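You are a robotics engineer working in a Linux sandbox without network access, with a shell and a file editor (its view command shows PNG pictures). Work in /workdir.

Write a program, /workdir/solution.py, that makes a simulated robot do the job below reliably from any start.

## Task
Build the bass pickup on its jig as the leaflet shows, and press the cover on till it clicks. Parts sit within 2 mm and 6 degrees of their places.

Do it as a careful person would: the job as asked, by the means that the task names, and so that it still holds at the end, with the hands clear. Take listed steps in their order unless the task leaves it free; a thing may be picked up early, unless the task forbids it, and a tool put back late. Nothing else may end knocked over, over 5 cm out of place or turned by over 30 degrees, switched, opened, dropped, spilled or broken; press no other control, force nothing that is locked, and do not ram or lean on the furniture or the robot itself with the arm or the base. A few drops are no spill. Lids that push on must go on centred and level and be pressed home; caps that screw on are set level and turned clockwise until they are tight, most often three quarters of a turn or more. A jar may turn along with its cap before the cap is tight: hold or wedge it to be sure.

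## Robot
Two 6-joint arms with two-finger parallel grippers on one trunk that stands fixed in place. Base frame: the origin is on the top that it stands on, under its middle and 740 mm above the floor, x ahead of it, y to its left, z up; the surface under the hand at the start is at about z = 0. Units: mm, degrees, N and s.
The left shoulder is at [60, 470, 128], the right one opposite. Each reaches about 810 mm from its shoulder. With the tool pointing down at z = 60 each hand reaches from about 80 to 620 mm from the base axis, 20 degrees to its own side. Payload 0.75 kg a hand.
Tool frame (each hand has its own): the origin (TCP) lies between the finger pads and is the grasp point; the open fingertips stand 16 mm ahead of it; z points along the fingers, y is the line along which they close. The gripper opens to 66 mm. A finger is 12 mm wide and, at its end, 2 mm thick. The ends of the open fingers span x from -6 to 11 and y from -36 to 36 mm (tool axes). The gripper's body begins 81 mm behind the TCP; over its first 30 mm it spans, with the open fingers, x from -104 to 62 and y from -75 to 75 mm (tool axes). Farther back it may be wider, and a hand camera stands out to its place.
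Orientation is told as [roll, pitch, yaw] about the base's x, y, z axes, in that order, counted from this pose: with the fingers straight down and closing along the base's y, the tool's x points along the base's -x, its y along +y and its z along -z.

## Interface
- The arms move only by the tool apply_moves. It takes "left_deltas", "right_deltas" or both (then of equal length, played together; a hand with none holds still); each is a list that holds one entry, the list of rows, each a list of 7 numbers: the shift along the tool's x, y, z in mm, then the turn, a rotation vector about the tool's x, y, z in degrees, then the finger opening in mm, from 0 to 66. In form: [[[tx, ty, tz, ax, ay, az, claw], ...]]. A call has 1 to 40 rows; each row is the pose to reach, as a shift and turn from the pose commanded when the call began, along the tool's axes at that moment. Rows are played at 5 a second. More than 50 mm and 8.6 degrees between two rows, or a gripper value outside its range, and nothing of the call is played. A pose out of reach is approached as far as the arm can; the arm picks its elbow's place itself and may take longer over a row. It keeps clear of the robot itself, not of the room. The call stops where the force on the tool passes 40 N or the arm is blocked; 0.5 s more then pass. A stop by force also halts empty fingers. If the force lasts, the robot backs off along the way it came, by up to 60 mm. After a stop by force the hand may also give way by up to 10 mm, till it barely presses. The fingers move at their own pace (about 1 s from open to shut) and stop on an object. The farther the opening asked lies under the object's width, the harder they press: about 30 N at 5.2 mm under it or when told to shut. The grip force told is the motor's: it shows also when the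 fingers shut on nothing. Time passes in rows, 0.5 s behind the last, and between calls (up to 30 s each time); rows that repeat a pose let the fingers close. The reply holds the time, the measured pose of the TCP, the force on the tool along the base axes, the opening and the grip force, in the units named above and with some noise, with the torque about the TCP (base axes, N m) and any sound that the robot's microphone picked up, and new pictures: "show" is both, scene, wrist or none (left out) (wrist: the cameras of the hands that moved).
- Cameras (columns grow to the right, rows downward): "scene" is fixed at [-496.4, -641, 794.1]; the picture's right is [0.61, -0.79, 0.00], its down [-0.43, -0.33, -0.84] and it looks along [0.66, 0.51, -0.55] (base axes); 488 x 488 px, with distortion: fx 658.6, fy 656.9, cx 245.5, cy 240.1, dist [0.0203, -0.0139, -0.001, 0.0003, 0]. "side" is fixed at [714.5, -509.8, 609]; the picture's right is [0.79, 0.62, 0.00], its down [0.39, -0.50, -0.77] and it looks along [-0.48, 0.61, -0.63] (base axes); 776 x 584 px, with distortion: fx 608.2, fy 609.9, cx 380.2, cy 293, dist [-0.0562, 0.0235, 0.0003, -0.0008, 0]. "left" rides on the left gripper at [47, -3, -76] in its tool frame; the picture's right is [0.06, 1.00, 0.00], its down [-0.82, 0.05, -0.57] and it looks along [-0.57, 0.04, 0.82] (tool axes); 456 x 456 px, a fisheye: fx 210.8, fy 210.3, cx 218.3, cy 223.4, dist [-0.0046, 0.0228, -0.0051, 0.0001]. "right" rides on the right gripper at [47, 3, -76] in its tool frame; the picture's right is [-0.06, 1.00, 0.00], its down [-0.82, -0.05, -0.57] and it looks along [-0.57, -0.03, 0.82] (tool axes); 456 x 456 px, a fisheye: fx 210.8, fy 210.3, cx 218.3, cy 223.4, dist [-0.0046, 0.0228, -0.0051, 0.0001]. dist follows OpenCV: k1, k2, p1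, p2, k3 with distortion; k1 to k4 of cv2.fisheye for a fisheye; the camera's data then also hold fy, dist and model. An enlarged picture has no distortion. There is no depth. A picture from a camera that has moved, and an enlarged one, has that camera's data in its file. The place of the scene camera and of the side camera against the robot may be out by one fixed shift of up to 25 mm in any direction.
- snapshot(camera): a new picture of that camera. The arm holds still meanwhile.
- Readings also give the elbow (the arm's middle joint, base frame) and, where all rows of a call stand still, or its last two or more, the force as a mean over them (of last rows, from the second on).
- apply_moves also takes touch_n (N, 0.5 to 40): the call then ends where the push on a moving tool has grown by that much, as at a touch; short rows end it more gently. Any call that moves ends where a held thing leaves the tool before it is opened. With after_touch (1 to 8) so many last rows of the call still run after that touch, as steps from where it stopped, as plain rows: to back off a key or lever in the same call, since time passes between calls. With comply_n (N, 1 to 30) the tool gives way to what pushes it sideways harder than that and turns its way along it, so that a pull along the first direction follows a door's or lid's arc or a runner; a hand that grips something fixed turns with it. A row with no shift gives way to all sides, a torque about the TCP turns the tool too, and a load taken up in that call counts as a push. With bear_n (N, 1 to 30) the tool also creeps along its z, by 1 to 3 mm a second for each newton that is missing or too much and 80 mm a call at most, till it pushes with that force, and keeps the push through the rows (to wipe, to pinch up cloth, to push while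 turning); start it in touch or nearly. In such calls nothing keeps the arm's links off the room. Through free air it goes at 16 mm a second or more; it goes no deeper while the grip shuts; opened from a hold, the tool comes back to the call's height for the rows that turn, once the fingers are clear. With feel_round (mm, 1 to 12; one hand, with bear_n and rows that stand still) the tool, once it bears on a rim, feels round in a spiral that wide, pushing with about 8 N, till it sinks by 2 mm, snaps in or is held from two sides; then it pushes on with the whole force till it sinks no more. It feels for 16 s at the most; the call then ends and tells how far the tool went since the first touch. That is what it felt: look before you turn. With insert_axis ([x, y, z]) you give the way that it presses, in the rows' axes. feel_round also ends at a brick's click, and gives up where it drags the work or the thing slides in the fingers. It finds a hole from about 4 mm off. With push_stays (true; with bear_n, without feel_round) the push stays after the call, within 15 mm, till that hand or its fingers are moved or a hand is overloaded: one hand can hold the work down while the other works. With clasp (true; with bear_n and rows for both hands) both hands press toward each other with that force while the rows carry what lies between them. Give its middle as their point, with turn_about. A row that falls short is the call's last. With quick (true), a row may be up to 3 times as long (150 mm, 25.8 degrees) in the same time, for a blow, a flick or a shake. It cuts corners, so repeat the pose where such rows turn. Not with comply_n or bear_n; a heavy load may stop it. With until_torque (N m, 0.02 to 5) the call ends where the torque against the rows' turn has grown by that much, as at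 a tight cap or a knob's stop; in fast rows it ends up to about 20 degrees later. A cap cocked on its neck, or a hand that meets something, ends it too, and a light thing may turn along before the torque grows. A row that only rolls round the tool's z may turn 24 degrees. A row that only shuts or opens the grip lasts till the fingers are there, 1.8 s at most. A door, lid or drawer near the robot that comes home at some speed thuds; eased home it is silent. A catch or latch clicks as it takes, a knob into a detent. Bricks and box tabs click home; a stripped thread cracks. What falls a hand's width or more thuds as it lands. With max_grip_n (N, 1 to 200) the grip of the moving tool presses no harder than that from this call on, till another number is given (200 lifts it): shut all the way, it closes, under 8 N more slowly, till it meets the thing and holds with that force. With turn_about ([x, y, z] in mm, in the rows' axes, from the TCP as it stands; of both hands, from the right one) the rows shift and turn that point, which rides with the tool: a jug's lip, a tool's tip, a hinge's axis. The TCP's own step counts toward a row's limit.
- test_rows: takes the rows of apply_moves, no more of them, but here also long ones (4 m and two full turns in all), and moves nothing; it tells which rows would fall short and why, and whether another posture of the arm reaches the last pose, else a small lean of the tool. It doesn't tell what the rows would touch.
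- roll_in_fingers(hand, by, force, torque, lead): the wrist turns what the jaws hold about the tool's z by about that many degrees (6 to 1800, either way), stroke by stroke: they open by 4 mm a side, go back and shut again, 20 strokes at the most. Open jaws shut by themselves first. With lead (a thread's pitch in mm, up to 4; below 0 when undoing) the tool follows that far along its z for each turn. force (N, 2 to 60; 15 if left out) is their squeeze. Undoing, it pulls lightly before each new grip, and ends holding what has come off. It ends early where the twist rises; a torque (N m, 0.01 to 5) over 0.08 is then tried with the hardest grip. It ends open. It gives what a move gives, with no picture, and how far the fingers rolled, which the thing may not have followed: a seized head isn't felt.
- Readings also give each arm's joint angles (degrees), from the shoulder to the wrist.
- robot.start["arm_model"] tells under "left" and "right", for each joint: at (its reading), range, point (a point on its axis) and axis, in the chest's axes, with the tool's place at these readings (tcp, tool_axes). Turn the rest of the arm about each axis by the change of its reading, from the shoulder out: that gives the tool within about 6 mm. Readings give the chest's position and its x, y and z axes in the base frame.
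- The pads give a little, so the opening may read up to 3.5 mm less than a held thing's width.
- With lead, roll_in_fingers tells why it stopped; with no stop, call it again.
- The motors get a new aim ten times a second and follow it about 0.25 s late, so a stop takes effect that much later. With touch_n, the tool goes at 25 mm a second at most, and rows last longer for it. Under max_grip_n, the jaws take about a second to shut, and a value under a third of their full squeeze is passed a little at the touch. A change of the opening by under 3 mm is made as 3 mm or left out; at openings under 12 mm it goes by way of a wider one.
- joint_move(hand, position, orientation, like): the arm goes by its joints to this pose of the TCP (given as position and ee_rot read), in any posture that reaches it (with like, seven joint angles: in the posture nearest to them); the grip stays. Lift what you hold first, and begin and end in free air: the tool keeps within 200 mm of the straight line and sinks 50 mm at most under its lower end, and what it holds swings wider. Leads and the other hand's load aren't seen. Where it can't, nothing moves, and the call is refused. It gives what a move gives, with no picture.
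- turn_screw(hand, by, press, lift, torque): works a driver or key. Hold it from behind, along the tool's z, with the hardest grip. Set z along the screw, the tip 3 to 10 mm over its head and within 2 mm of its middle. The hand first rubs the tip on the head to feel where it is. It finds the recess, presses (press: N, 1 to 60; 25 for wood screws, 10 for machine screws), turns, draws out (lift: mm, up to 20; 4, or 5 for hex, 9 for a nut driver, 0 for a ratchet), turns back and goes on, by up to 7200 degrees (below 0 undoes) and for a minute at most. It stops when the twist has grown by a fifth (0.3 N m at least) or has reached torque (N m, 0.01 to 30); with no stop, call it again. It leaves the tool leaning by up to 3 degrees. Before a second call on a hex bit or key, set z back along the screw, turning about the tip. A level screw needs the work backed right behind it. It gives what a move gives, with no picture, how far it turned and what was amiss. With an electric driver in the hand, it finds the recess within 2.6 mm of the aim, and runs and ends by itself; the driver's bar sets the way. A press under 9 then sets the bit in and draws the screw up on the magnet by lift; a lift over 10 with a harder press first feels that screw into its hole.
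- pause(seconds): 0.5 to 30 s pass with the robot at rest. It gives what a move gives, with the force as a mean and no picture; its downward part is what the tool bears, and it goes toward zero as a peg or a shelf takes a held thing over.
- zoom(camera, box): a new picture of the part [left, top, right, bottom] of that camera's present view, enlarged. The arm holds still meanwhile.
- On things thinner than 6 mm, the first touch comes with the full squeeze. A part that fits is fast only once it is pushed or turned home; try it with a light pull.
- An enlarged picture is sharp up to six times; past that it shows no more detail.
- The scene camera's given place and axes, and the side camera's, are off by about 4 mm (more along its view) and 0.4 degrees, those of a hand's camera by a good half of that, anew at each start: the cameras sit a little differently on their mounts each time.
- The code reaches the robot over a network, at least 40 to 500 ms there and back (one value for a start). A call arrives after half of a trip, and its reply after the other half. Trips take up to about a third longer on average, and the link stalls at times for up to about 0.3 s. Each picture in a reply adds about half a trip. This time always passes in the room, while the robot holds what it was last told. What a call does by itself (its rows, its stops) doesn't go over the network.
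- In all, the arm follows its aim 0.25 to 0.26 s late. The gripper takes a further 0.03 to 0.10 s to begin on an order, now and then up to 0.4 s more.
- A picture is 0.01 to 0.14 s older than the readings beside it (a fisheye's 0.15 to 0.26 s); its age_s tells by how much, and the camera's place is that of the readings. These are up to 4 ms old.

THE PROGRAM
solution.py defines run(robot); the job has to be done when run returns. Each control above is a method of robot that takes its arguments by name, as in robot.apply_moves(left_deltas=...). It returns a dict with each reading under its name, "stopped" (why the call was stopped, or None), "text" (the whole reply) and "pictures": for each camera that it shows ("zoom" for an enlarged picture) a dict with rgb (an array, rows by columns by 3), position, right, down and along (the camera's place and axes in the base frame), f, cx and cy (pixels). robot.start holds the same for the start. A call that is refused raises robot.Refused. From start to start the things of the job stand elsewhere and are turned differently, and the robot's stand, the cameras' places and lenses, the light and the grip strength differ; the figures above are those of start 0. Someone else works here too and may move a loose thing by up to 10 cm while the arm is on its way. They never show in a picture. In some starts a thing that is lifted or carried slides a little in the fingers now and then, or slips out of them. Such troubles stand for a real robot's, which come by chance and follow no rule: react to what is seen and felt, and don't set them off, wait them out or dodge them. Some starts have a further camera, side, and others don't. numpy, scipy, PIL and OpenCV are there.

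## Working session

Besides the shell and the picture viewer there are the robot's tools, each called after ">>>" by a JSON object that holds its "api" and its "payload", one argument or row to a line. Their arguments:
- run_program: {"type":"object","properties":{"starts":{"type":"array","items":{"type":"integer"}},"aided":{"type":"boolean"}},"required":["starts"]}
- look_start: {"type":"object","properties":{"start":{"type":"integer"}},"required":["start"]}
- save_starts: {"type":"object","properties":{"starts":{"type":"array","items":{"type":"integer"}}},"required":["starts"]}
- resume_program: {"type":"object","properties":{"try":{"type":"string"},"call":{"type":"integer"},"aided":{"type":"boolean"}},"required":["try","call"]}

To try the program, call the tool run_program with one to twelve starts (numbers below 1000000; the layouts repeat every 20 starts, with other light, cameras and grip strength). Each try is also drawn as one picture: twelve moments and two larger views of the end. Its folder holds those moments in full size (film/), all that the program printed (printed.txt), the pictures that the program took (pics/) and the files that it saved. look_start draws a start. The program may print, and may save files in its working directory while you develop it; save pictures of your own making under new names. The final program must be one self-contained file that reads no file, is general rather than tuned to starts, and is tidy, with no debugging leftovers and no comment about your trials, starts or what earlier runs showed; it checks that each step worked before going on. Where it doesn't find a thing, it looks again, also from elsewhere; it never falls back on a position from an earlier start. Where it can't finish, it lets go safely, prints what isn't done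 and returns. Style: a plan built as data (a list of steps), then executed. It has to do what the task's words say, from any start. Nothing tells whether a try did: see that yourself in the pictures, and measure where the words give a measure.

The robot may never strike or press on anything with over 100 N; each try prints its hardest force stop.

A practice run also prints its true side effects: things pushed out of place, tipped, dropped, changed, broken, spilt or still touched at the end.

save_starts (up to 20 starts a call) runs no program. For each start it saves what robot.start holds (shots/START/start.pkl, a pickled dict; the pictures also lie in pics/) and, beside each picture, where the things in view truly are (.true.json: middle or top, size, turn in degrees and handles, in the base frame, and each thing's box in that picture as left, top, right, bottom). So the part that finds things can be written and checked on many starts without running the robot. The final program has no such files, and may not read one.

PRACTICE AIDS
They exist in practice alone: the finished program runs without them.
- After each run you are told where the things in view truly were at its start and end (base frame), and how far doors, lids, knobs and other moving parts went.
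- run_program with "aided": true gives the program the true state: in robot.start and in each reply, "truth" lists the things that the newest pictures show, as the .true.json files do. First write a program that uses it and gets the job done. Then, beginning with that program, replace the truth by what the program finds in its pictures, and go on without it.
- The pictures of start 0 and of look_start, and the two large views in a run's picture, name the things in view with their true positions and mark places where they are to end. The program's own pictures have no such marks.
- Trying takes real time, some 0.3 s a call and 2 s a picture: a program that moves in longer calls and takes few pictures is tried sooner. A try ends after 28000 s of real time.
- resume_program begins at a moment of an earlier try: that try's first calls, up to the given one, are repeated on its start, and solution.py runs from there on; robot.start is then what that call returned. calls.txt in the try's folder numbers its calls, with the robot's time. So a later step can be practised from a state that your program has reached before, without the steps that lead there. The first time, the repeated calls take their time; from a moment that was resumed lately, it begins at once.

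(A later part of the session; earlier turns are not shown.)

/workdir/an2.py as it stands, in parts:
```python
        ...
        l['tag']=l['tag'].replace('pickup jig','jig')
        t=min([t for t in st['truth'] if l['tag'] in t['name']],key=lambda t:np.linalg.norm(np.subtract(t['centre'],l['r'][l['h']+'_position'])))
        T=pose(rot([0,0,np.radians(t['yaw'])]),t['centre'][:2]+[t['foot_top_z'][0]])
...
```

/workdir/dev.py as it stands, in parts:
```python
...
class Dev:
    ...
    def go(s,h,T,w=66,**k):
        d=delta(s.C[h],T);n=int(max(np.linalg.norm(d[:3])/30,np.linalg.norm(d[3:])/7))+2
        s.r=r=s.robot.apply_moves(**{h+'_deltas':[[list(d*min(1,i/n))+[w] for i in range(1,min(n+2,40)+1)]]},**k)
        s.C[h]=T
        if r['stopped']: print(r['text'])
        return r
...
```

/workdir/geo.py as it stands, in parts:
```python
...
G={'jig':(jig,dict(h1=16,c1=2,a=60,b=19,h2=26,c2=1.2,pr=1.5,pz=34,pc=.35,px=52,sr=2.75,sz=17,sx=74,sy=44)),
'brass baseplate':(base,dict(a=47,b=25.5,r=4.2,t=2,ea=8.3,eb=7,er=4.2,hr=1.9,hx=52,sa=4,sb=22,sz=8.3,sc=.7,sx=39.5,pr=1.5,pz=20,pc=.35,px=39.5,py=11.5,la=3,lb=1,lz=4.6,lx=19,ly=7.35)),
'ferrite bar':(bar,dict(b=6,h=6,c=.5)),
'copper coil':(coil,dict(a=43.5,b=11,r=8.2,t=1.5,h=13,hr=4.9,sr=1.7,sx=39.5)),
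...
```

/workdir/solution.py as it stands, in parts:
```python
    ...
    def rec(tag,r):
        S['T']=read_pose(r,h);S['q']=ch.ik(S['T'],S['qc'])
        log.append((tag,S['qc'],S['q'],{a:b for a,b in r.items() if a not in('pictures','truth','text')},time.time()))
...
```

View /workdir/v/a.png

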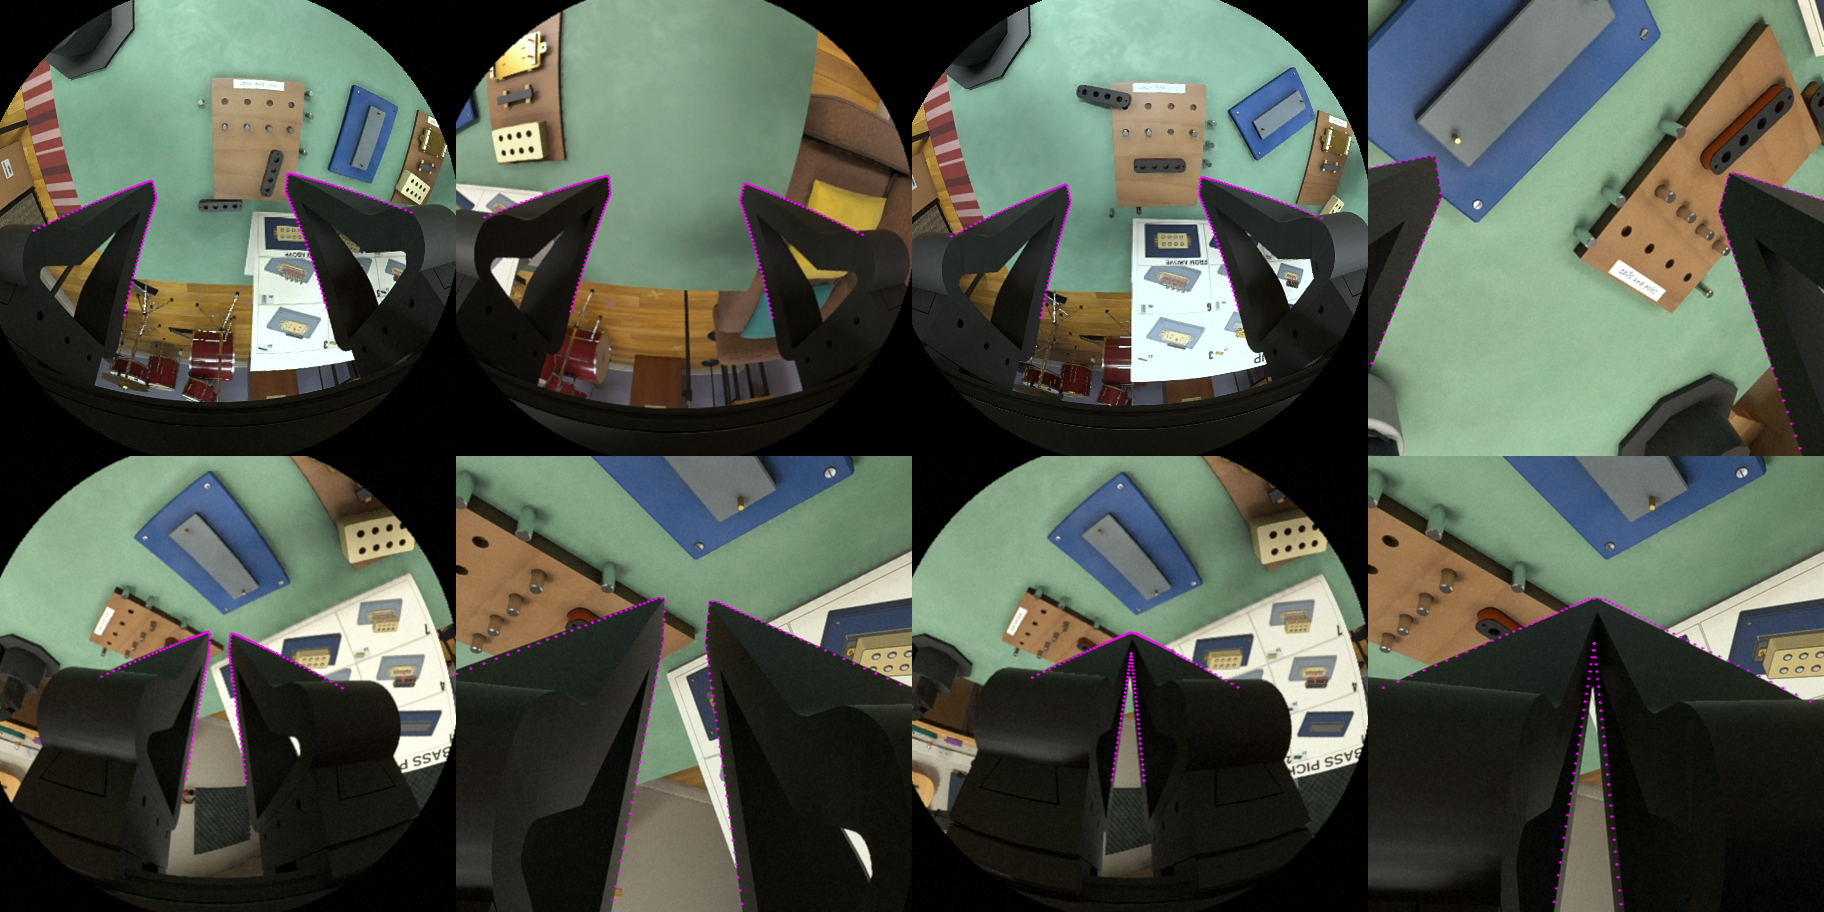

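```bash
cd /workdir
mkdir -p src && cat > src/a_geometry.py <<'E'
"""Builds the bass pickup on its jig and presses the cover on.

Every part is found with the hand cameras by fitting a model of its edges.  The arms
are calibrated on the jig first.  A part is steered onto its seat by pictures that
show both the part and the seat, and it is looked at again once the hand has let go.
Lengths are in mm; poses are 4 x 4 matrices in the base frame.
"""
import itertools
from dataclasses import dataclass

import cv2
import numpy as np
from scipy.optimize import least_squares
from scipy.spatial.transform import Rotation

DEG = np.pi / 180
UP = np.array([0., 0., 1.])
QUADRANTS = ((1, 1), (-1, 1), (-1, -1), (1, -1))


class Setback(Exception):
    """Something did not go as meant; the step may be tried again."""


# ---------------------------------------------------------------- poses

def pose(rotation=np.eye(3), position=(0, 0, 0)):
    matrix = np.eye(4)
    matrix[:3, :3], matrix[:3, 3] = rotation, position
    return matrix


def rot(vector):
    return cv2.Rodrigues(np.asarray(vector, float))[0]


def shift(x=0., y=0., z=0.):
    return pose(position=(x, y, z))


def turn(x=0., y=0., z=0.):
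    """The turn by a rotation vector in degrees."""
    return pose(rot(np.array([x, y, z]) * DEG))


def twist(motion):
    """The pose given by a shift and a rotation vector in degrees."""
    return pose(rot(np.asarray(motion[3:]) * DEG), motion[:3])


def inv(matrix):
    return pose(matrix[:3, :3].T, -matrix[:3, :3].T @ matrix[:3, 3])


def delta(a, b):
    """The shift and the rotation vector that lead from a to b, in the axes of a."""
    step = inv(a) @ b
    return np.r_[step[:3, 3], Rotation.from_matrix(step[:3, :3]).as_rotvec(degrees=True)]


def apply(matrix, points):
    return np.asarray(points, float) @ matrix[:3, :3].T + matrix[:3, 3]


def unit(vectors):
    return vectors / np.maximum(np.linalg.norm(vectors, axis=-1, keepdims=True), 1e-12)


def heading(matrix):
    return np.arctan2(matrix[1, 0], matrix[0, 0]) / DEG


def tilt(matrix):
    return np.arccos(np.clip(matrix[2, 2], -1, 1)) / DEG


def level(matrix, height=0.):
    """The pose with the same place and heading that lies flat at this height."""
    return shift(*matrix[:2, 3], height) @ turn(z=heading(matrix))
E
cat > src/b_shapes.py <<'E'
# ---------------------------------------------------------------- models of the things

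def outline(a, b, radius, steps):
    """A rectangle with half sides a and b and rounded corners."""
    corners = []
    for k, (sx, sy) in enumerate(QUADRANTS):
        angle = (90 * k + np.linspace(0, 90, steps + 1)) * DEG
        corners.append(np.c_[sx * (a - radius) + radius * np.cos(angle),
                             sy * (b - radius) + radius * np.sin(angle)])
    return np.vstack(corners)


def circle(radius):
    angle = np.arange(24) * 15 * DEG
    return radius * np.c_[np.cos(angle), np.sin(angle)]


class Shape:
    """Convex solids, with points sampled along the edges that may show in a picture."""

    def __init__(self):
        self.lines, self.solids = [], []

    def add_edges(self, starts, ends, face_a, face_b, crease, weight):
        count = len(starts)
        self.lines.append(np.c_[
            starts, ends, np.broadcast_to(face_a, (count, 3)), np.broadcast_to(face_b, (count, 3)),
            np.broadcast_to(crease, count), np.broadcast_to(weight, count)])

    def loft(self, rings, weight=1., sharp=.6, foot=1.):
        """A solid through rings of points; foot scales the weight of the first ring."""
        rings = np.array(rings, float)
        following = np.roll(rings, -1, 1)
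        sides = unit(np.cross(following[:-1] - rings[:-1], rings[1:] - rings[:-1]))
        cap = np.ones((1, rings.shape[1], 1))
        faces = np.concatenate([-cap * UP, sides, cap * UP])
        for i, ring in enumerate(rings):
            self.add_edges(ring, following[i], faces[i], faces[i + 1],
                           (faces[i] * faces[i + 1]).sum(1) < sharp, weight * (1 if i else foot))
        for i, side in enumerate(sides):
            before = np.roll(side, 1, 0)
            self.add_edges(rings[i], rings[i + 1], side, before, (side * before).sum(1) < sharp, weight)
        normals = np.vstack([sides.reshape(-1, 3), UP, -UP])
        anchors = np.vstack([rings[:-1].reshape(-1, 3), rings[-1, 0], rings[0, 0]])
        self.solids.append(np.c_[normals, (normals * anchors).sum(1)])
        return self

    def prism(self, levels, at=(0, 0), **style):
        return self.loft([np.c_[ring + at, np.full(len(ring), z)] for z, ring in levels], **style)

    def slab(self, a, b, radius, low, high, at=(0, 0), **style):
        ring = outline(a, b, radius, 6)
        return self.prism([(low, ring), (high, ring)], at, **style)

    def block(self, a, b, low, high, chamfer, at=(0, 0), **style):
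        outer, inner = outline(a, b, chamfer, 1), outline(a - chamfer, b - chamfer, .01, 1)
        return self.prism([(low, inner), (low + chamfer, outer), (high - chamfer, outer),
                           (high, inner)], at, **style)

    def rod(self, radius, low, high, chamfer, at=(0, 0), **style):
        outer, inner = circle(radius), circle(radius - chamfer)
        return self.prism([(low, inner), (low + chamfer, outer), (high - chamfer, outer),
                           (high, inner)], at, **style)

    def hole(self, radius, z, at, weight=1., facing=1):
        ring = np.c_[circle(radius) + at, np.full(24, z)]
        self.add_edges(ring, np.roll(ring, -1, 0), UP * facing, UP * facing, True, weight)
        return self

    def sampled(self, spacing=2.):
        lines = np.vstack(self.lines)
        length = np.linalg.norm(lines[:, 3:6] - lines[:, :3], axis=1)
        count = np.ceil(length / spacing).astype(int) * (length > .05) * (lines[:, 13] > 0)
        i = np.repeat(np.arange(len(lines)), count)
        share = (np.arange(len(i)) - np.repeat(np.cumsum(count) - count, count) + .5) / count[i]
        run = lines[i, 3:6] - lines[i, :3]
        self.points, self.directions = lines[i, :3] + share[:, None] * run, unit(run)
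        self.face_a, self.face_b, self.crease = lines[i, 6:9], lines[i, 9:12], lines[i, 12] > 0
        self.weights = lines[i, 13] * length[i] / count[i]
        return self

    def hides(self, eye, points, margin=-.1):
        """Which points the solids, grown by the margin, hide from the eye."""
        hidden = np.zeros(len(points), bool)
        for planes in self.solids:
            near = points @ planes[:, :3].T - planes[:, 3] - margin
            far = planes[:, :3] @ eye - planes[:, 3] - margin
            with np.errstate(all='ignore'):
                crossing = near / (near - far)
            enter = np.where(near > 0, np.where(far > 0, 2, crossing), 0).max(1)
            leave = np.where((near <= 0) & (far > 0), crossing, 1).min(1)
            hidden |= enter < leave
        return hidden

    def seen_from(self, eye):
        """The samples on silhouettes and creases that the shape does not hide itself."""
        front_a = ((eye - self.points) * self.face_a).sum(1) > 0
        front_b = ((eye - self.points) * self.face_b).sum(1) > 0
        i = np.flatnonzero((front_a != front_b) | (front_a & self.crease))
        return i[~self.hides(eye, self.points[i])]


POLE_SLOTS = (-28.5, -9.5, 9.5, 28.5)
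COIL_ROWS = (11.5, -11.5)


def jig_shape():
    shape = Shape().block(85, 55, 0, 16, 2.25, foot=0).block(59.8, 18.9, 14, 26, 1.15, foot=0)
    for sx in (1, -1):
        shape.rod(1.5, 25, 33.6, .35, (sx * 52, 0), weight=2)
    for sx, sy in QUADRANTS:
        shape.rod(2.72, 15, 17, .2, (sx * 74.1, sy * 44.1))
    return shape.sampled()


def plate_shape():
    shape = Shape().slab(47, 25.5, 4.2, 0, 2, foot=0)
    for sx in (1, -1):
        shape.slab(8.3, 7, 4.2, 0, 2, (sx * 48.7, 0), foot=0).hole(1.9, 2, (sx * 52, 0), weight=2)
        shape.block(4, 21.9, 1, 8.25, .55, (sx * 39.5, 0), foot=0)
    for sx, sy in QUADRANTS:
        shape.rod(1.45, 7, 20, .35, (sx * 39.5, sy * 11.5), weight=2)
        shape.block(3, 1, 1, 4.65, .3, (sx * 19, sy * 7.4), foot=0)
    return shape.sampled()


def coil_shape():
    shape = Shape().slab(43.5, 11, 8.15, 0, 1.5).slab(43.5, 11, 8.15, 11.5, 13)
    shape.slab(42.5, 10, 8.15, 1.5, 11.5, weight=0)
    for z, facing in ((13, 1), (0, -1)):
        for x in POLE_SLOTS:
            shape.hole(4.9, z, (x, 0), facing=facing)
        for x in (39.5, -39.5):
            shape.hole(1.7, z, (x, 0), facing=facing)
    return shape.sampled()


def cover_shape():
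    shape = Shape().slab(47, 25.5, 4.2, 0, 22)
    for at in itertools.product(POLE_SLOTS, COIL_ROWS):
        shape.hole(5.15, 22, at)
    return shape.sampled()


def finger_shape(opening):
    """The fingers in the tool frame; only the edges near the tips are sampled."""
    shape = Shape()
    sections = ((-80, -35, 22, 8, 30), (-40, -21.8, 20.5, 5.64, 23.2),
                (-25, -16.3, 17.3, 4.1, 17.35), (16, -1.23, 8.62, -.11, 1.41))
    for side, k in itertools.product((1, -1), range(3)):
        rings = []
        for z, x0, x1, inner, outer in sections[k:k + 2]:
            y0, y1 = sorted((side * (opening / 2 + inner), side * (opening / 2 + outer)))
            rings.append([(x1, y1, z), (x0, y1, z), (x0, y0, z), (x1, y0, z)])
        shape.loft(rings, weight=k == 2, sharp=-2, foot=0)
    return shape.sampled(1.)


@dataclass(frozen=True, eq=False)
class Kind:
    """A sort of thing.  Its frame lies in the middle of its underside, x along its length."""
    name: str
    size: tuple
    shape: Shape
    grip_height: float = 0.   # where the fingertips take it, above its underside
    entry: float = 0.         # how far above its seat it meets what guides it
    release: float = 0.       # how far above its seat it is let go
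    play: float = 0.          # how far off it may come down and still slip in


JIG = Kind('jig', (170, 110, 26), jig_shape())
BLOCK = Kind('pole block', (220, 150, 14), Shape().block(110, 75, 0, 14, .5, foot=0).sampled(4))
BOARD = Kind('shell board', (220, 140, 8), Shape().block(110, 70, 0, 8, .5, foot=0).sampled(4))
PLATE = Kind('baseplate', (114, 51, 20), plate_shape(), -3.5, 7.6, 1., .6)
BAR = Kind('ferrite bar', (68, 12, 6), Shape().block(34, 6, 0, 6, .45).sampled(), 1.5, 2.65, 0., .8)
COIL = Kind('coil', (87, 22, 13), coil_shape(), 7.5, 11.75, 7.5, .5)
POLE = Kind('pole', (9.5, 9.5, 23), Shape().rod(4.75, 0, 23, .77, sharp=.8).sampled(1), 15., 19.25, 12., .7)
COVER = Kind('cover', (94, 51, 22), cover_shape(), 8., 19.25, 5., .7)
E
cat > src/c_vision.py <<'E'
# ---------------------------------------------------------------- pictures and edge fitting

class View:
    """A picture with its lens and the pose of its camera."""

    def __init__(self, picture):
        self.rgb = picture['rgb']
        self.size = np.array(self.rgb.shape[1::-1])
        self.focal = np.array([picture['f'], picture.get('fy', picture['f'])])
        self.centre = np.array([picture['cx'], picture['cy']])
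        self.fisheye = picture['dist'] if picture.get('model') == 'fisheye' else None
        axes = np.array([picture['right'], picture['down'], picture['along']]).T
        self.pose = pose(Rotation.from_matrix(axes).as_matrix(), picture['position'])
        self.image = cv2.GaussianBlur(np.sqrt(self.rgb.astype(np.float32) + 8) * 16, (0, 0), .7)
        self.blockers = []  # (shape, pose in the camera's frame) of the hand and what it holds

    def project(self, points):
        """The pixels of points given in the camera's frame."""
        if self.fisheye is None:
            return points[..., :2] / np.maximum(points[..., 2:], 1e-3) * self.focal + self.centre
        radius = np.hypot(points[..., 0], points[..., 1]) + 1e-12
        angle = np.arctan2(radius, points[..., 2])
        bent = angle * np.polyval([*self.fisheye[::-1], 1], angle ** 2)
        return points[..., :2] * (bent / radius)[..., None] * self.focal + self.centre

    def shows(self, points, others=()):
        """Which points (camera's frame) lie in the picture, hidden by nothing that is known."""
        pixels = self.project(points)
        clear = (pixels > 3).all(1) & (pixels < self.size - 4).all(1)
        clear &= points[:, 2] > .45 * np.linalg.norm(points, axis=1)
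        placed = [(shape, inv(self.pose) @ at, .25) for shape, at in others]
        for shape, at, margin in placed + [(shape, at, 1.) for shape, at in self.blockers]:
            back = inv(at)
            clear[clear] = ~shape.hides(back[:3, 3], apply(back, points[clear]), margin)
        return clear

    def edges(self, shape, at, others=()):
        """The visible samples of a shape: index, pixel, normal in the picture, pixels per mm."""
        local = inv(self.pose) @ at
        i = shape.seen_from(inv(local)[:3, 3])
        i = i[self.shows(apply(local, shape.points[i]), others)]
        points = apply(local, shape.points[i])
        pixels = self.project(points)
        along = unit(self.project(points + shape.directions[i] @ local[:3, :3].T * .1) - pixels)
        distance = points[:, 2] if self.fisheye is None else np.linalg.norm(points, axis=1)
        return i, pixels, np.c_[-along[:, 1], along[:, 0]], self.focal[0] / distance

    def slopes(self, points, frame):
        """How the pixels of points (base frame) move with a shift along each axis of a frame."""
        back = inv(self.pose)
        local = apply(back, points)
        pixels = self.project(local)
        return pixels, np.stack([(self.project(local + axis * .01) - pixels) * 100
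                                 for axis in (back @ frame)[:3, :3].T], 1)


def sample(image, pixels):
    pixels = pixels.astype(np.float32)
    return cv2.remap(image, pixels[..., 0], pixels[..., 1], cv2.INTER_LINEAR,
                     borderMode=cv2.BORDER_REPLICATE)


def edge_field(image, blur, floor=4.):
    """Edge strength, saturating, as a vector of twice the edge's angle."""
    gx, gy = cv2.Sobel(image, -1, 1, 0) / 8, cv2.Sobel(image, -1, 0, 1) / 8
    xx, yy, xy = (gx * gx).sum(2), (gy * gy).sum(2), (gx * gy).sum(2)
    field = np.dstack([xx - yy, 2 * xy]) / (xx + yy + floor ** 2)[..., None]
    return cv2.GaussianBlur(field, (0, 0), blur)


def doubled(normals):
    return np.c_[normals[:, 0] ** 2 - normals[:, 1] ** 2, 2 * normals[:, 0] * normals[:, 1]]


def match(view, shape, at, reach, others):
    """For each visible sample the picture's edge within reach mm, and how clear it is."""
    i, pixels, normals, scale = view.edges(shape, at, others)
    if not len(i):
        return None
    scale = np.median(scale)
    span = int(np.clip(round(reach * scale), 2, 40))
    steps = np.arange(-span - 2, span + 3)
    across = pixels[:, None] + steps[None, :, None] * normals[:, None]
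    along = np.c_[normals[:, 1], -normals[:, 0]][:, None]
    strip = sum(sample(view.image, across + k * along) for k in (-1.2, 0, 1.2))
    slope = np.linalg.norm(strip[:, 2:] - strip[:, :-2], axis=2) / 6
    before, here, after = slope[:, :-2], slope[:, 1:-1], slope[:, 2:]
    peak = (here >= before) & (here >= after)
    merit = peak * (np.minimum(here, 12) + .1 * here) * np.exp(-.5 * (steps[2:-2] / (.6 * span)) ** 2)
    best = np.arange(len(i)), merit.argmax(1)
    bend = np.minimum(before[best] - 2 * here[best] + after[best], -1e-6)
    offset = steps[2:-2][best[1]] + np.clip(.5 * (before[best] - after[best]) / bend, -.5, .5)
    clarity = peak[best] * here[best] ** 2 / (here[best] ** 2 + 9)
    return i, pixels + offset[:, None] * normals, normals, clarity, span, scale


def fit(views, shape, start, spread, reaches=(3, 1.5, .8, .5), others=(), frame=None):
    """Moves a shape onto the edges in the pictures.

    spread is how far the start may be off, along and about the axes of the frame (the
    shape's own by default).  Gives the pose and the share of its edges that were found.
    """
    frame = start if frame is None else frame
    mounted = inv(frame) @ start
    stiffness = 1 / np.maximum(spread, 1e-3) ** 2
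    moved, quality = frame, 0.
    for reach in reaches:
        matches = [(view, match(view, shape, moved @ mounted, reach, others)) for view in views]
        matches = [(view, found) for view, found in matches if found]
        for _ in range(3):
            normal, pull = np.diag(stiffness), -stiffness * delta(frame, moved)
            total, agreeing = 10., 0.
            for view, (i, targets, normals, clarity, span, scale) in matches:
                points = apply(mounted, shape.points[i])
                pixels, slopes = view.slopes(apply(moved, points), moved)
                errors = ((targets - pixels) * normals).sum(1)
                linear = (slopes * normals[:, None]).sum(2)
                jacobian = np.c_[linear, np.cross(points, linear) * DEG]
                weights = shape.weights[i] * clarity
                agreeing += weights @ (np.abs(errors) < max(.8, .25 * scale))
                total += shape.weights[i].sum()
                weights = weights / (1 + (errors / max(.5, span / 4)) ** 2)
                normal = normal + jacobian.T @ (jacobian * weights[:, None])
                pull = pull + jacobian.T @ (errors * weights)
            moved = moved @ twist(np.linalg.solve(normal, pull))
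            quality = agreeing / total
    return moved @ mounted, quality


def hunt(view, shape, start, radius, turns=(0,), others=(), frame=None, axes=(0, 1, 5), count=3):
    """The poses near the start, on a grid of two shifts and a turn, that suit the picture best."""
    frame = start if frame is None else frame
    spacing = max(radius / 10, .5)
    line = np.arange(-radius, radius + 1e-6, spacing)
    grid = np.array(list(itertools.product(line, line)))
    field, found = None, []
    for angle in turns:
        turned = frame @ twist(np.eye(6)[axes[2]] * angle) @ inv(frame) @ start
        i, _, normals, scale = view.edges(shape, turned, others)
        if len(i) < 8:
            continue
        if field is None:
            field = edge_field(view.image, max(.7 * spacing * np.median(scale), 1))
        pixels, slopes = view.slopes(apply(turned, shape.points[i]), frame)
        moved = pixels + np.einsum('ga,nap->gnp', grid, slopes[:, axes[:2]])
        merit = (sample(field, moved) * doubled(normals)).sum(2) @ shape.weights[i]
        merit = (merit / shape.weights[i].sum()).reshape(len(line), -1)
        for k in np.flatnonzero(merit >= cv2.dilate(merit, np.ones((3, 3)))):
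            found.append((merit.flat[k], shift(*frame[:3, axes[:2]] @ grid[k]) @ turned))
    return [at for _, at in sorted(found, key=lambda item: -item[0])[:count]]


def best_fit(views, shape, starts, spread, **options):
    fits = [fit(views, shape, start, spread, **options) for start in starts]
    return max(fits, key=lambda item: item[1], default=(None, 0.))


def top_view(view, image, height, region, scale):
    """The image as seen from straight above on a level plane, and where that is valid."""
    (x0, y0), (x1, y1) = region
    ys, xs = np.mgrid[y0:y1:1 / scale, x0:x1:1 / scale]
    points = apply(inv(view.pose), np.dstack([xs, ys, np.full(xs.shape, height)]))
    coarse = points[::8, ::8]
    valid = view.shows(coarse.reshape(-1, 3)).reshape(coarse.shape[:2]).astype(np.uint8)
    valid = cv2.erode(np.kron(valid, np.ones((8, 8), np.uint8)), np.ones((9, 9)))
    return sample(image, view.project(points)), valid[:xs.shape[0], :xs.shape[1]] > 0
E
cat > src/d_arm.py <<'E'
# ---------------------------------------------------------------- the arms

JOINTS = [0, 1, 3, 4, 5, 6]                               # the readings that belong to real joints
SLACK = np.array([.33, .74, .38, .12, .08, .15]) * DEG    # how far friction holds each joint back
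DOWN = pose(np.diag([-1., 1., -1.]))                      # the tool with its fingers straight down
TIP = np.array([3.7, 0, 16])                              # the middle between the fingertips
OPEN = 66.


def tool_pose(tip, yaw, lean=0.):
    """The tool with its fingertips at a point, leaning about the line along which they close."""
    return shift(*tip) @ turn(z=yaw) @ turn(y=lean) @ DOWN @ shift(*-TIP)


class Chain:
    """The kinematics of one arm, from the model that the robot gives."""

    def __init__(self, start, hand):
        model = start['arm_model'][hand]
        chest = pose(np.array(start['chest axes']).T, start['chest position'])
        self.home = np.array(model['at'])[JOINTS] * DEG
        self.limits = np.array(model['range'])[JOINTS] * DEG
        self.points = apply(chest, np.array(model['point'])[JOINTS])
        self.axes = unit(np.array(model['axis'])[JOINTS] @ chest[:3, :3].T)
        tool_axes = Rotation.from_matrix(np.array(model['tool_axes']).T).as_matrix()
        self.tool = chest @ pose(tool_axes, model['tcp'])
        self.shoulder, elbow, wrist = self.points[[1, 2, 4]]
        self.wrist = apply(inv(self.tool), wrist)
        self.span = np.linalg.norm(elbow - self.shoulder) + np.linalg.norm(wrist - elbow)

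    def links(self, angles):
        """The tool's pose, and a point on the axis and the axis of each joint."""
        rotation, offset, points, axes = np.eye(3), np.zeros(3), [], []
        for point, axis, angle in zip(self.points, self.axes, angles - self.home):
            points.append(rotation @ point + offset)
            axes.append(rotation @ axis)
            rotation = rotation @ rot(axis * angle)
            offset = points[-1] - rotation @ point
        return pose(rotation, offset) @ self.tool, np.array(points), np.array(axes)

    def forward(self, angles):
        return self.links(angles)[0]

    def inverse(self, target, angles):
        """The joint angles near the given ones that reach a pose, or None."""
        for _ in range(30):
            tool, points, axes = self.links(angles)
            miss = delta(tool, target).reshape(2, 3) @ tool[:3, :3].T * [[1], [DEG]]
            jacobian = np.vstack([np.cross(axes, tool[:3, 3] - points).T, axes.T])
            step = np.linalg.lstsq(jacobian, miss.ravel(), rcond=None)[0]
            angles = angles + step / max(1, np.abs(step).max() / .4)
            if np.abs(step).max() < 1e-5:
                return angles
        return None

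    def posture(self, target):
        """The joint angles that reach a pose with the elbow up and the forearm unturned, or None."""
        wrist = apply(target, self.wrist)
        if np.linalg.norm(wrist - self.shoulder) > self.span - 3:
            return None
        seed = np.array([0, 15, 70, 0, 85, 0]) * DEG
        bearing = [np.arctan2(*(point - self.shoulder)[1::-1]) for point in (wrist, self.points[4])]
        seed[0] = self.home[0] + (bearing[0] - bearing[1]) * self.axes[0, 2]
        across = self.forward(seed)[:3, :3].T @ target[:3, 1]
        seed[5] = np.arctan2(-across[0], across[1]) * np.sign(self.axes[5] @ self.tool[:3, 2])
        angles = self.inverse(target, seed)
        if angles is not None:
            angles[5] = (angles[5] + np.pi) % (2 * np.pi) - np.pi
        return angles


class Arm:
    """One arm with its gripper and camera.  Poses are true ones, as far as calibration goes."""

    def __init__(self, robot, hand):
        self.robot, self.hand = robot, hand
        self.side = 1 if hand == 'left' else -1
        self.chain = Chain(robot.start, hand)
        self.offsets = np.zeros(6)                       # true joint angles less the read ones
        self.sag = np.array([0, -.6, 0, 0, 0, 0]) * DEG  # aim less reading, apart from friction
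        self.opening = OPEN
        self.load = None                                 # the Thing in the fingers
        self.read(robot.start)
        self.aim = self.angles
        self.lens = View(robot.start['pictures'][hand])
        self.told_mount = self.mount = inv(self.chain.forward(self.angles)) @ self.lens.pose

    @property
    def tool(self):
        return self.chain.forward(self.angles + self.offsets)

    @property
    def tip(self):
        return apply(self.tool, TIP)

    def read(self, reply):
        axes = Rotation.from_euler('xyz', reply[self.hand + '_ee_rot'], degrees=True).as_matrix()
        self.told = pose(axes, reply[self.hand + '_position']) @ DOWN
        rough = np.array(reply[self.hand + '_joint angles'])[JOINTS] * DEG
        exact = self.chain.inverse(self.told, rough)
        self.angles = rough if exact is None else exact
        self.width = reply[self.hand + '_gripper_width']
        self.force = np.array(reply[self.hand + '_force'])
        self.reply = reply

    def solve(self, target):
        """The motor angles for a true pose."""
        angles = self.chain.posture(target)
        if angles is None:
            raise Setback(f'the {self.hand} arm cannot reach far enough')
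        return angles - self.offsets

    def play(self, aims, **options):
        """Sends joint aims as rows; gives the reason if the robot stopped on the way."""
        for first in range(0, len(aims), 40):
            batch = aims[first:first + 40]
            origin = self.chain.forward(self.aim)
            rows = [[*map(float, delta(origin, self.chain.forward(aim))), float(self.opening)]
                    for aim in batch]
            self.read(self.robot.apply_moves(**{self.hand + '_deltas': [rows]}, **options))
            self.aim = batch[-1]
            if self.reply['stopped']:
                self.aim = self.angles + self.sag
                return self.reply['stopped']
        return None

    def jump(self, target):
        """Goes to a pose through free air by an absolute order, so that the aim is known again."""
        aim = self.solve(target) + self.sag
        goal = self.chain.forward(aim)
        orientation = Rotation.from_matrix((goal @ DOWN)[:3, :3]).as_euler('xyz', degrees=True)
        self.read(self.robot.joint_move(
            hand=self.hand, position=goal[:3, 3].tolist(), orientation=orientation.tolist(),
            like=np.insert(aim / DEG, 2, 0).tolist()))
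        self.aim = aim

    def move(self, *targets, pace=30., free=True, **options):
        """Goes through poses at about pace mm a row, with an allowance for each joint's friction."""
        stations = [self.angles] + [self.solve(target) for target in targets]
        aims = []
        for begin, end in zip(stations, stations[1:]):
            path = [self.chain.forward(angles) for angles in np.linspace(begin, end, 9)]
            steps = np.array([delta(a, b) for a, b in zip(path, path[1:])])
            longest = np.linalg.norm(steps.reshape(8, 2, 3), axis=2).max(0) * 8
            rows = int(max(longest[0] / pace, longest[1] / 6.5)) + 1
            lead = SLACK * np.clip((end - begin) / (.12 * DEG), -1, 1)
            aims += list(np.linspace(begin, end, rows + 1)[1:] + self.sag + lead)
        stopped = self.play(aims + aims[-1:] * (1 if rows < 3 else 2), **options)
        if stopped and free:
            raise Setback(f'the {self.hand} arm was stopped: {stopped}')
        if free:
            sure = np.maximum(np.clip(np.abs(end - begin) / (.6 * DEG), .2, 1), [0, 0, 0, .5, .5, .5])
            self.sag = self.sag + .7 * sure * (end - self.angles)
        return stopped

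    def settle(self, target, across=1., upward=1., tries=5, pace=10.):
        """Goes to a pose and corrects until the readings put the fingertips there."""
        for _ in range(tries):
            self.move(target, pace=pace)
            miss = self.tip - apply(target, TIP)
            if np.hypot(*miss[:2]) < across and abs(miss[2]) < upward:
                return True
        return False

    def grip(self, opening, rows=4):
        self.opening = opening
        self.play([self.aim] * rows)

    def view(self, picture):
        """A View whose camera is where calibration puts it."""
        view = View(picture)
        angles = self.chain.inverse(view.pose @ inv(self.told_mount), self.angles)
        if angles is not None:
            self.angles = angles
        view.angles, view.tool = self.angles, self.tool
        view.pose = view.tool @ self.mount
        view.blockers = [(finger_shape(self.width), inv(self.mount))]
        return view

    def glance(self):
        return self.view(self.robot.snapshot(camera=self.hand)['pictures'][self.hand])

    def look(self, points, margin=8.):
        """An enlarged picture that takes in these points."""
        local = apply(inv(self.tool @ self.mount), np.atleast_2d(points))
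        pixels = self.lens.project(local)
        half = np.ptp(pixels, axis=0).max() / 2
        half = min(half + margin * self.lens.focal[0] / np.linalg.norm(local, axis=1).min(), 150)
        middle = (pixels.min(0) + pixels.max(0)) / 2
        middle = np.clip(middle, half + 20, self.lens.size - half - 20)
        box = np.r_[middle - half, middle + half].tolist()
        return self.view(self.robot.zoom(camera=self.hand, box=box)['pictures']['zoom'])

    def find_mount(self):
        """Learns how the camera really sits from where it sees the open fingers."""
        self.play([self.aim] * 2, show='wrist')
        view = View(self.reply['pictures'][self.hand])
        self.told_mount = inv(self.told) @ view.pose
        view.pose = self.told_mount
        fingers = finger_shape(self.width)
        starts = [at for depth in (-5, 0, 5)
                  for at in hunt(view, fingers, shift(*view.pose[:3, 2] * depth), 6, count=2)]
        at, quality = best_fit([view], fingers, starts, (5, 5, 5, .1, .1, .1), reaches=(2, 1.5, 1, .5))
        self.mount = inv(at) @ self.told_mount
        return quality > .6
E
cat > build.py <<'E'
import glob
parts=[open(f).read().strip('\n') for f in sorted(glob.glob('/workdir/src/*.py'))]
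open('/workdir/main.py','w').write('\n\n\n'.join(parts)+'\n')
E
python build.py && python - <<'E'
import pickle,time
from main import *
np.set_printoptions(precision=2,suppress=True,linewidth=200)
class R: pass
for n in range(0,20,2):
    r=R();r.start=pickle.load(open(f'shots/{n}/start.pkl','rb'))
    for h in('left','right'):
        a=Arm(r,h);a.play=lambda *x,**k:None
        t=time.time();ok=a.find_mount();print(n,h,ok,delta(np.eye(4),a.told_mount@inv(a.mount)),round(time.time()-t,2))
for yaw in range(-180,180,45):
    t=time.time();print(yaw,a.chain.posture(tool_pose((300,-100,20),yaw,20))/DEG,time.time()-t)
print(a.chain.span,a.chain.wrist)
E
```

```text
0 left True [ 2.27  0.88 -2.3   0.06 -0.01 -0.09] 0.14
0 right True [ 0.69  1.22  1.65 -0.01 -0.03  0.02] 0.15
2 left True [-0.52 -1.68  0.6  -0.    0.03  0.06] 0.13
2 right True [-0.65  0.23 -0.43  0.    0.   -0.03] 0.13
4 left True [ 1.44 -0.81 -2.15  0.11 -0.01 -0.19] 0.13
4 right True [ 2.48 -3.16 -2.45  0.05  0.04 -0.07] 0.21
6 left True [ 1.26 -0.55 -2.01 -0.05 -0.04  0.09] 0.13
6 right True [ 0.66 -2.09  1.07  0.   -0.03 -0.06] 0.14
8 left True [ 1.26 -0.82 -0.51  0.06  0.03 -0.05] 0.15
8 right True [-1.88  2.35  3.31  0.03 -0.02 -0.1 ] 0.14
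10 left True [ 0.9   0.69 -4.04 -0.03 -0.    0.1 ] 0.14
10 right True [-2.49  1.38  4.09 -0.01 -0.03  0.01] 0.13
12 left True [-1.35 -2.72  0.83 -0.09 -0.04  0.17] 0.13
12 right True [0.18 2.84 0.28 0.   0.   0.03] 0.14
14 left True [ 3.61 -0.07 -0.85  0.02  0.01  0.01] 0.14
14 right True [ 0.36 -0.16 -0.81  0.03 -0.06 -0.07] 0.14
16 left True [-1.84 -0.24 -0.27 -0.01 -0.04  0.03] 0.15
16 right True [-0.12 -0.42 -3.6  -0.01 -0.01  0.02] 0.14
18 left True [-0.82  1.47  0.58  0.04 -0.01 -0.03] 0.14
18 right True [-1.22  0.04 -2.74  0.   -0.06 -0.01] 0.14
-180 [ 66.26  19.55 104.82 -24.22  49.88 -98.99] 0.002234935760498047
-135 [  59.54   13.67  114.16   -9.07   33.03 -158.75] 0.0018842220306396484
-90 [ 50.63  15.62 111.13  20.11  39.25 126.49] 0.0018951892852783203
-45 [46.93 23.87 97.65 23.32 59.94 79.81] 0.0015387535095214844
0 [49.38 33.31 81.22 15.36 79.22 44.6 ] 0.0015482902526855469
45 [55.24 38.95 71.01  3.49 89.79  9.56] 0.0015840530395507812
90 [ 61.78  37.1   74.39  -9.35  86.37 -26.22] 0.0015680789947509766
135 [ 66.42  29.08  88.69 -19.73  70.9  -60.71] 0.0016584396362304688
605.7816530640728 [  -0.06    0.01 -199.74]
```

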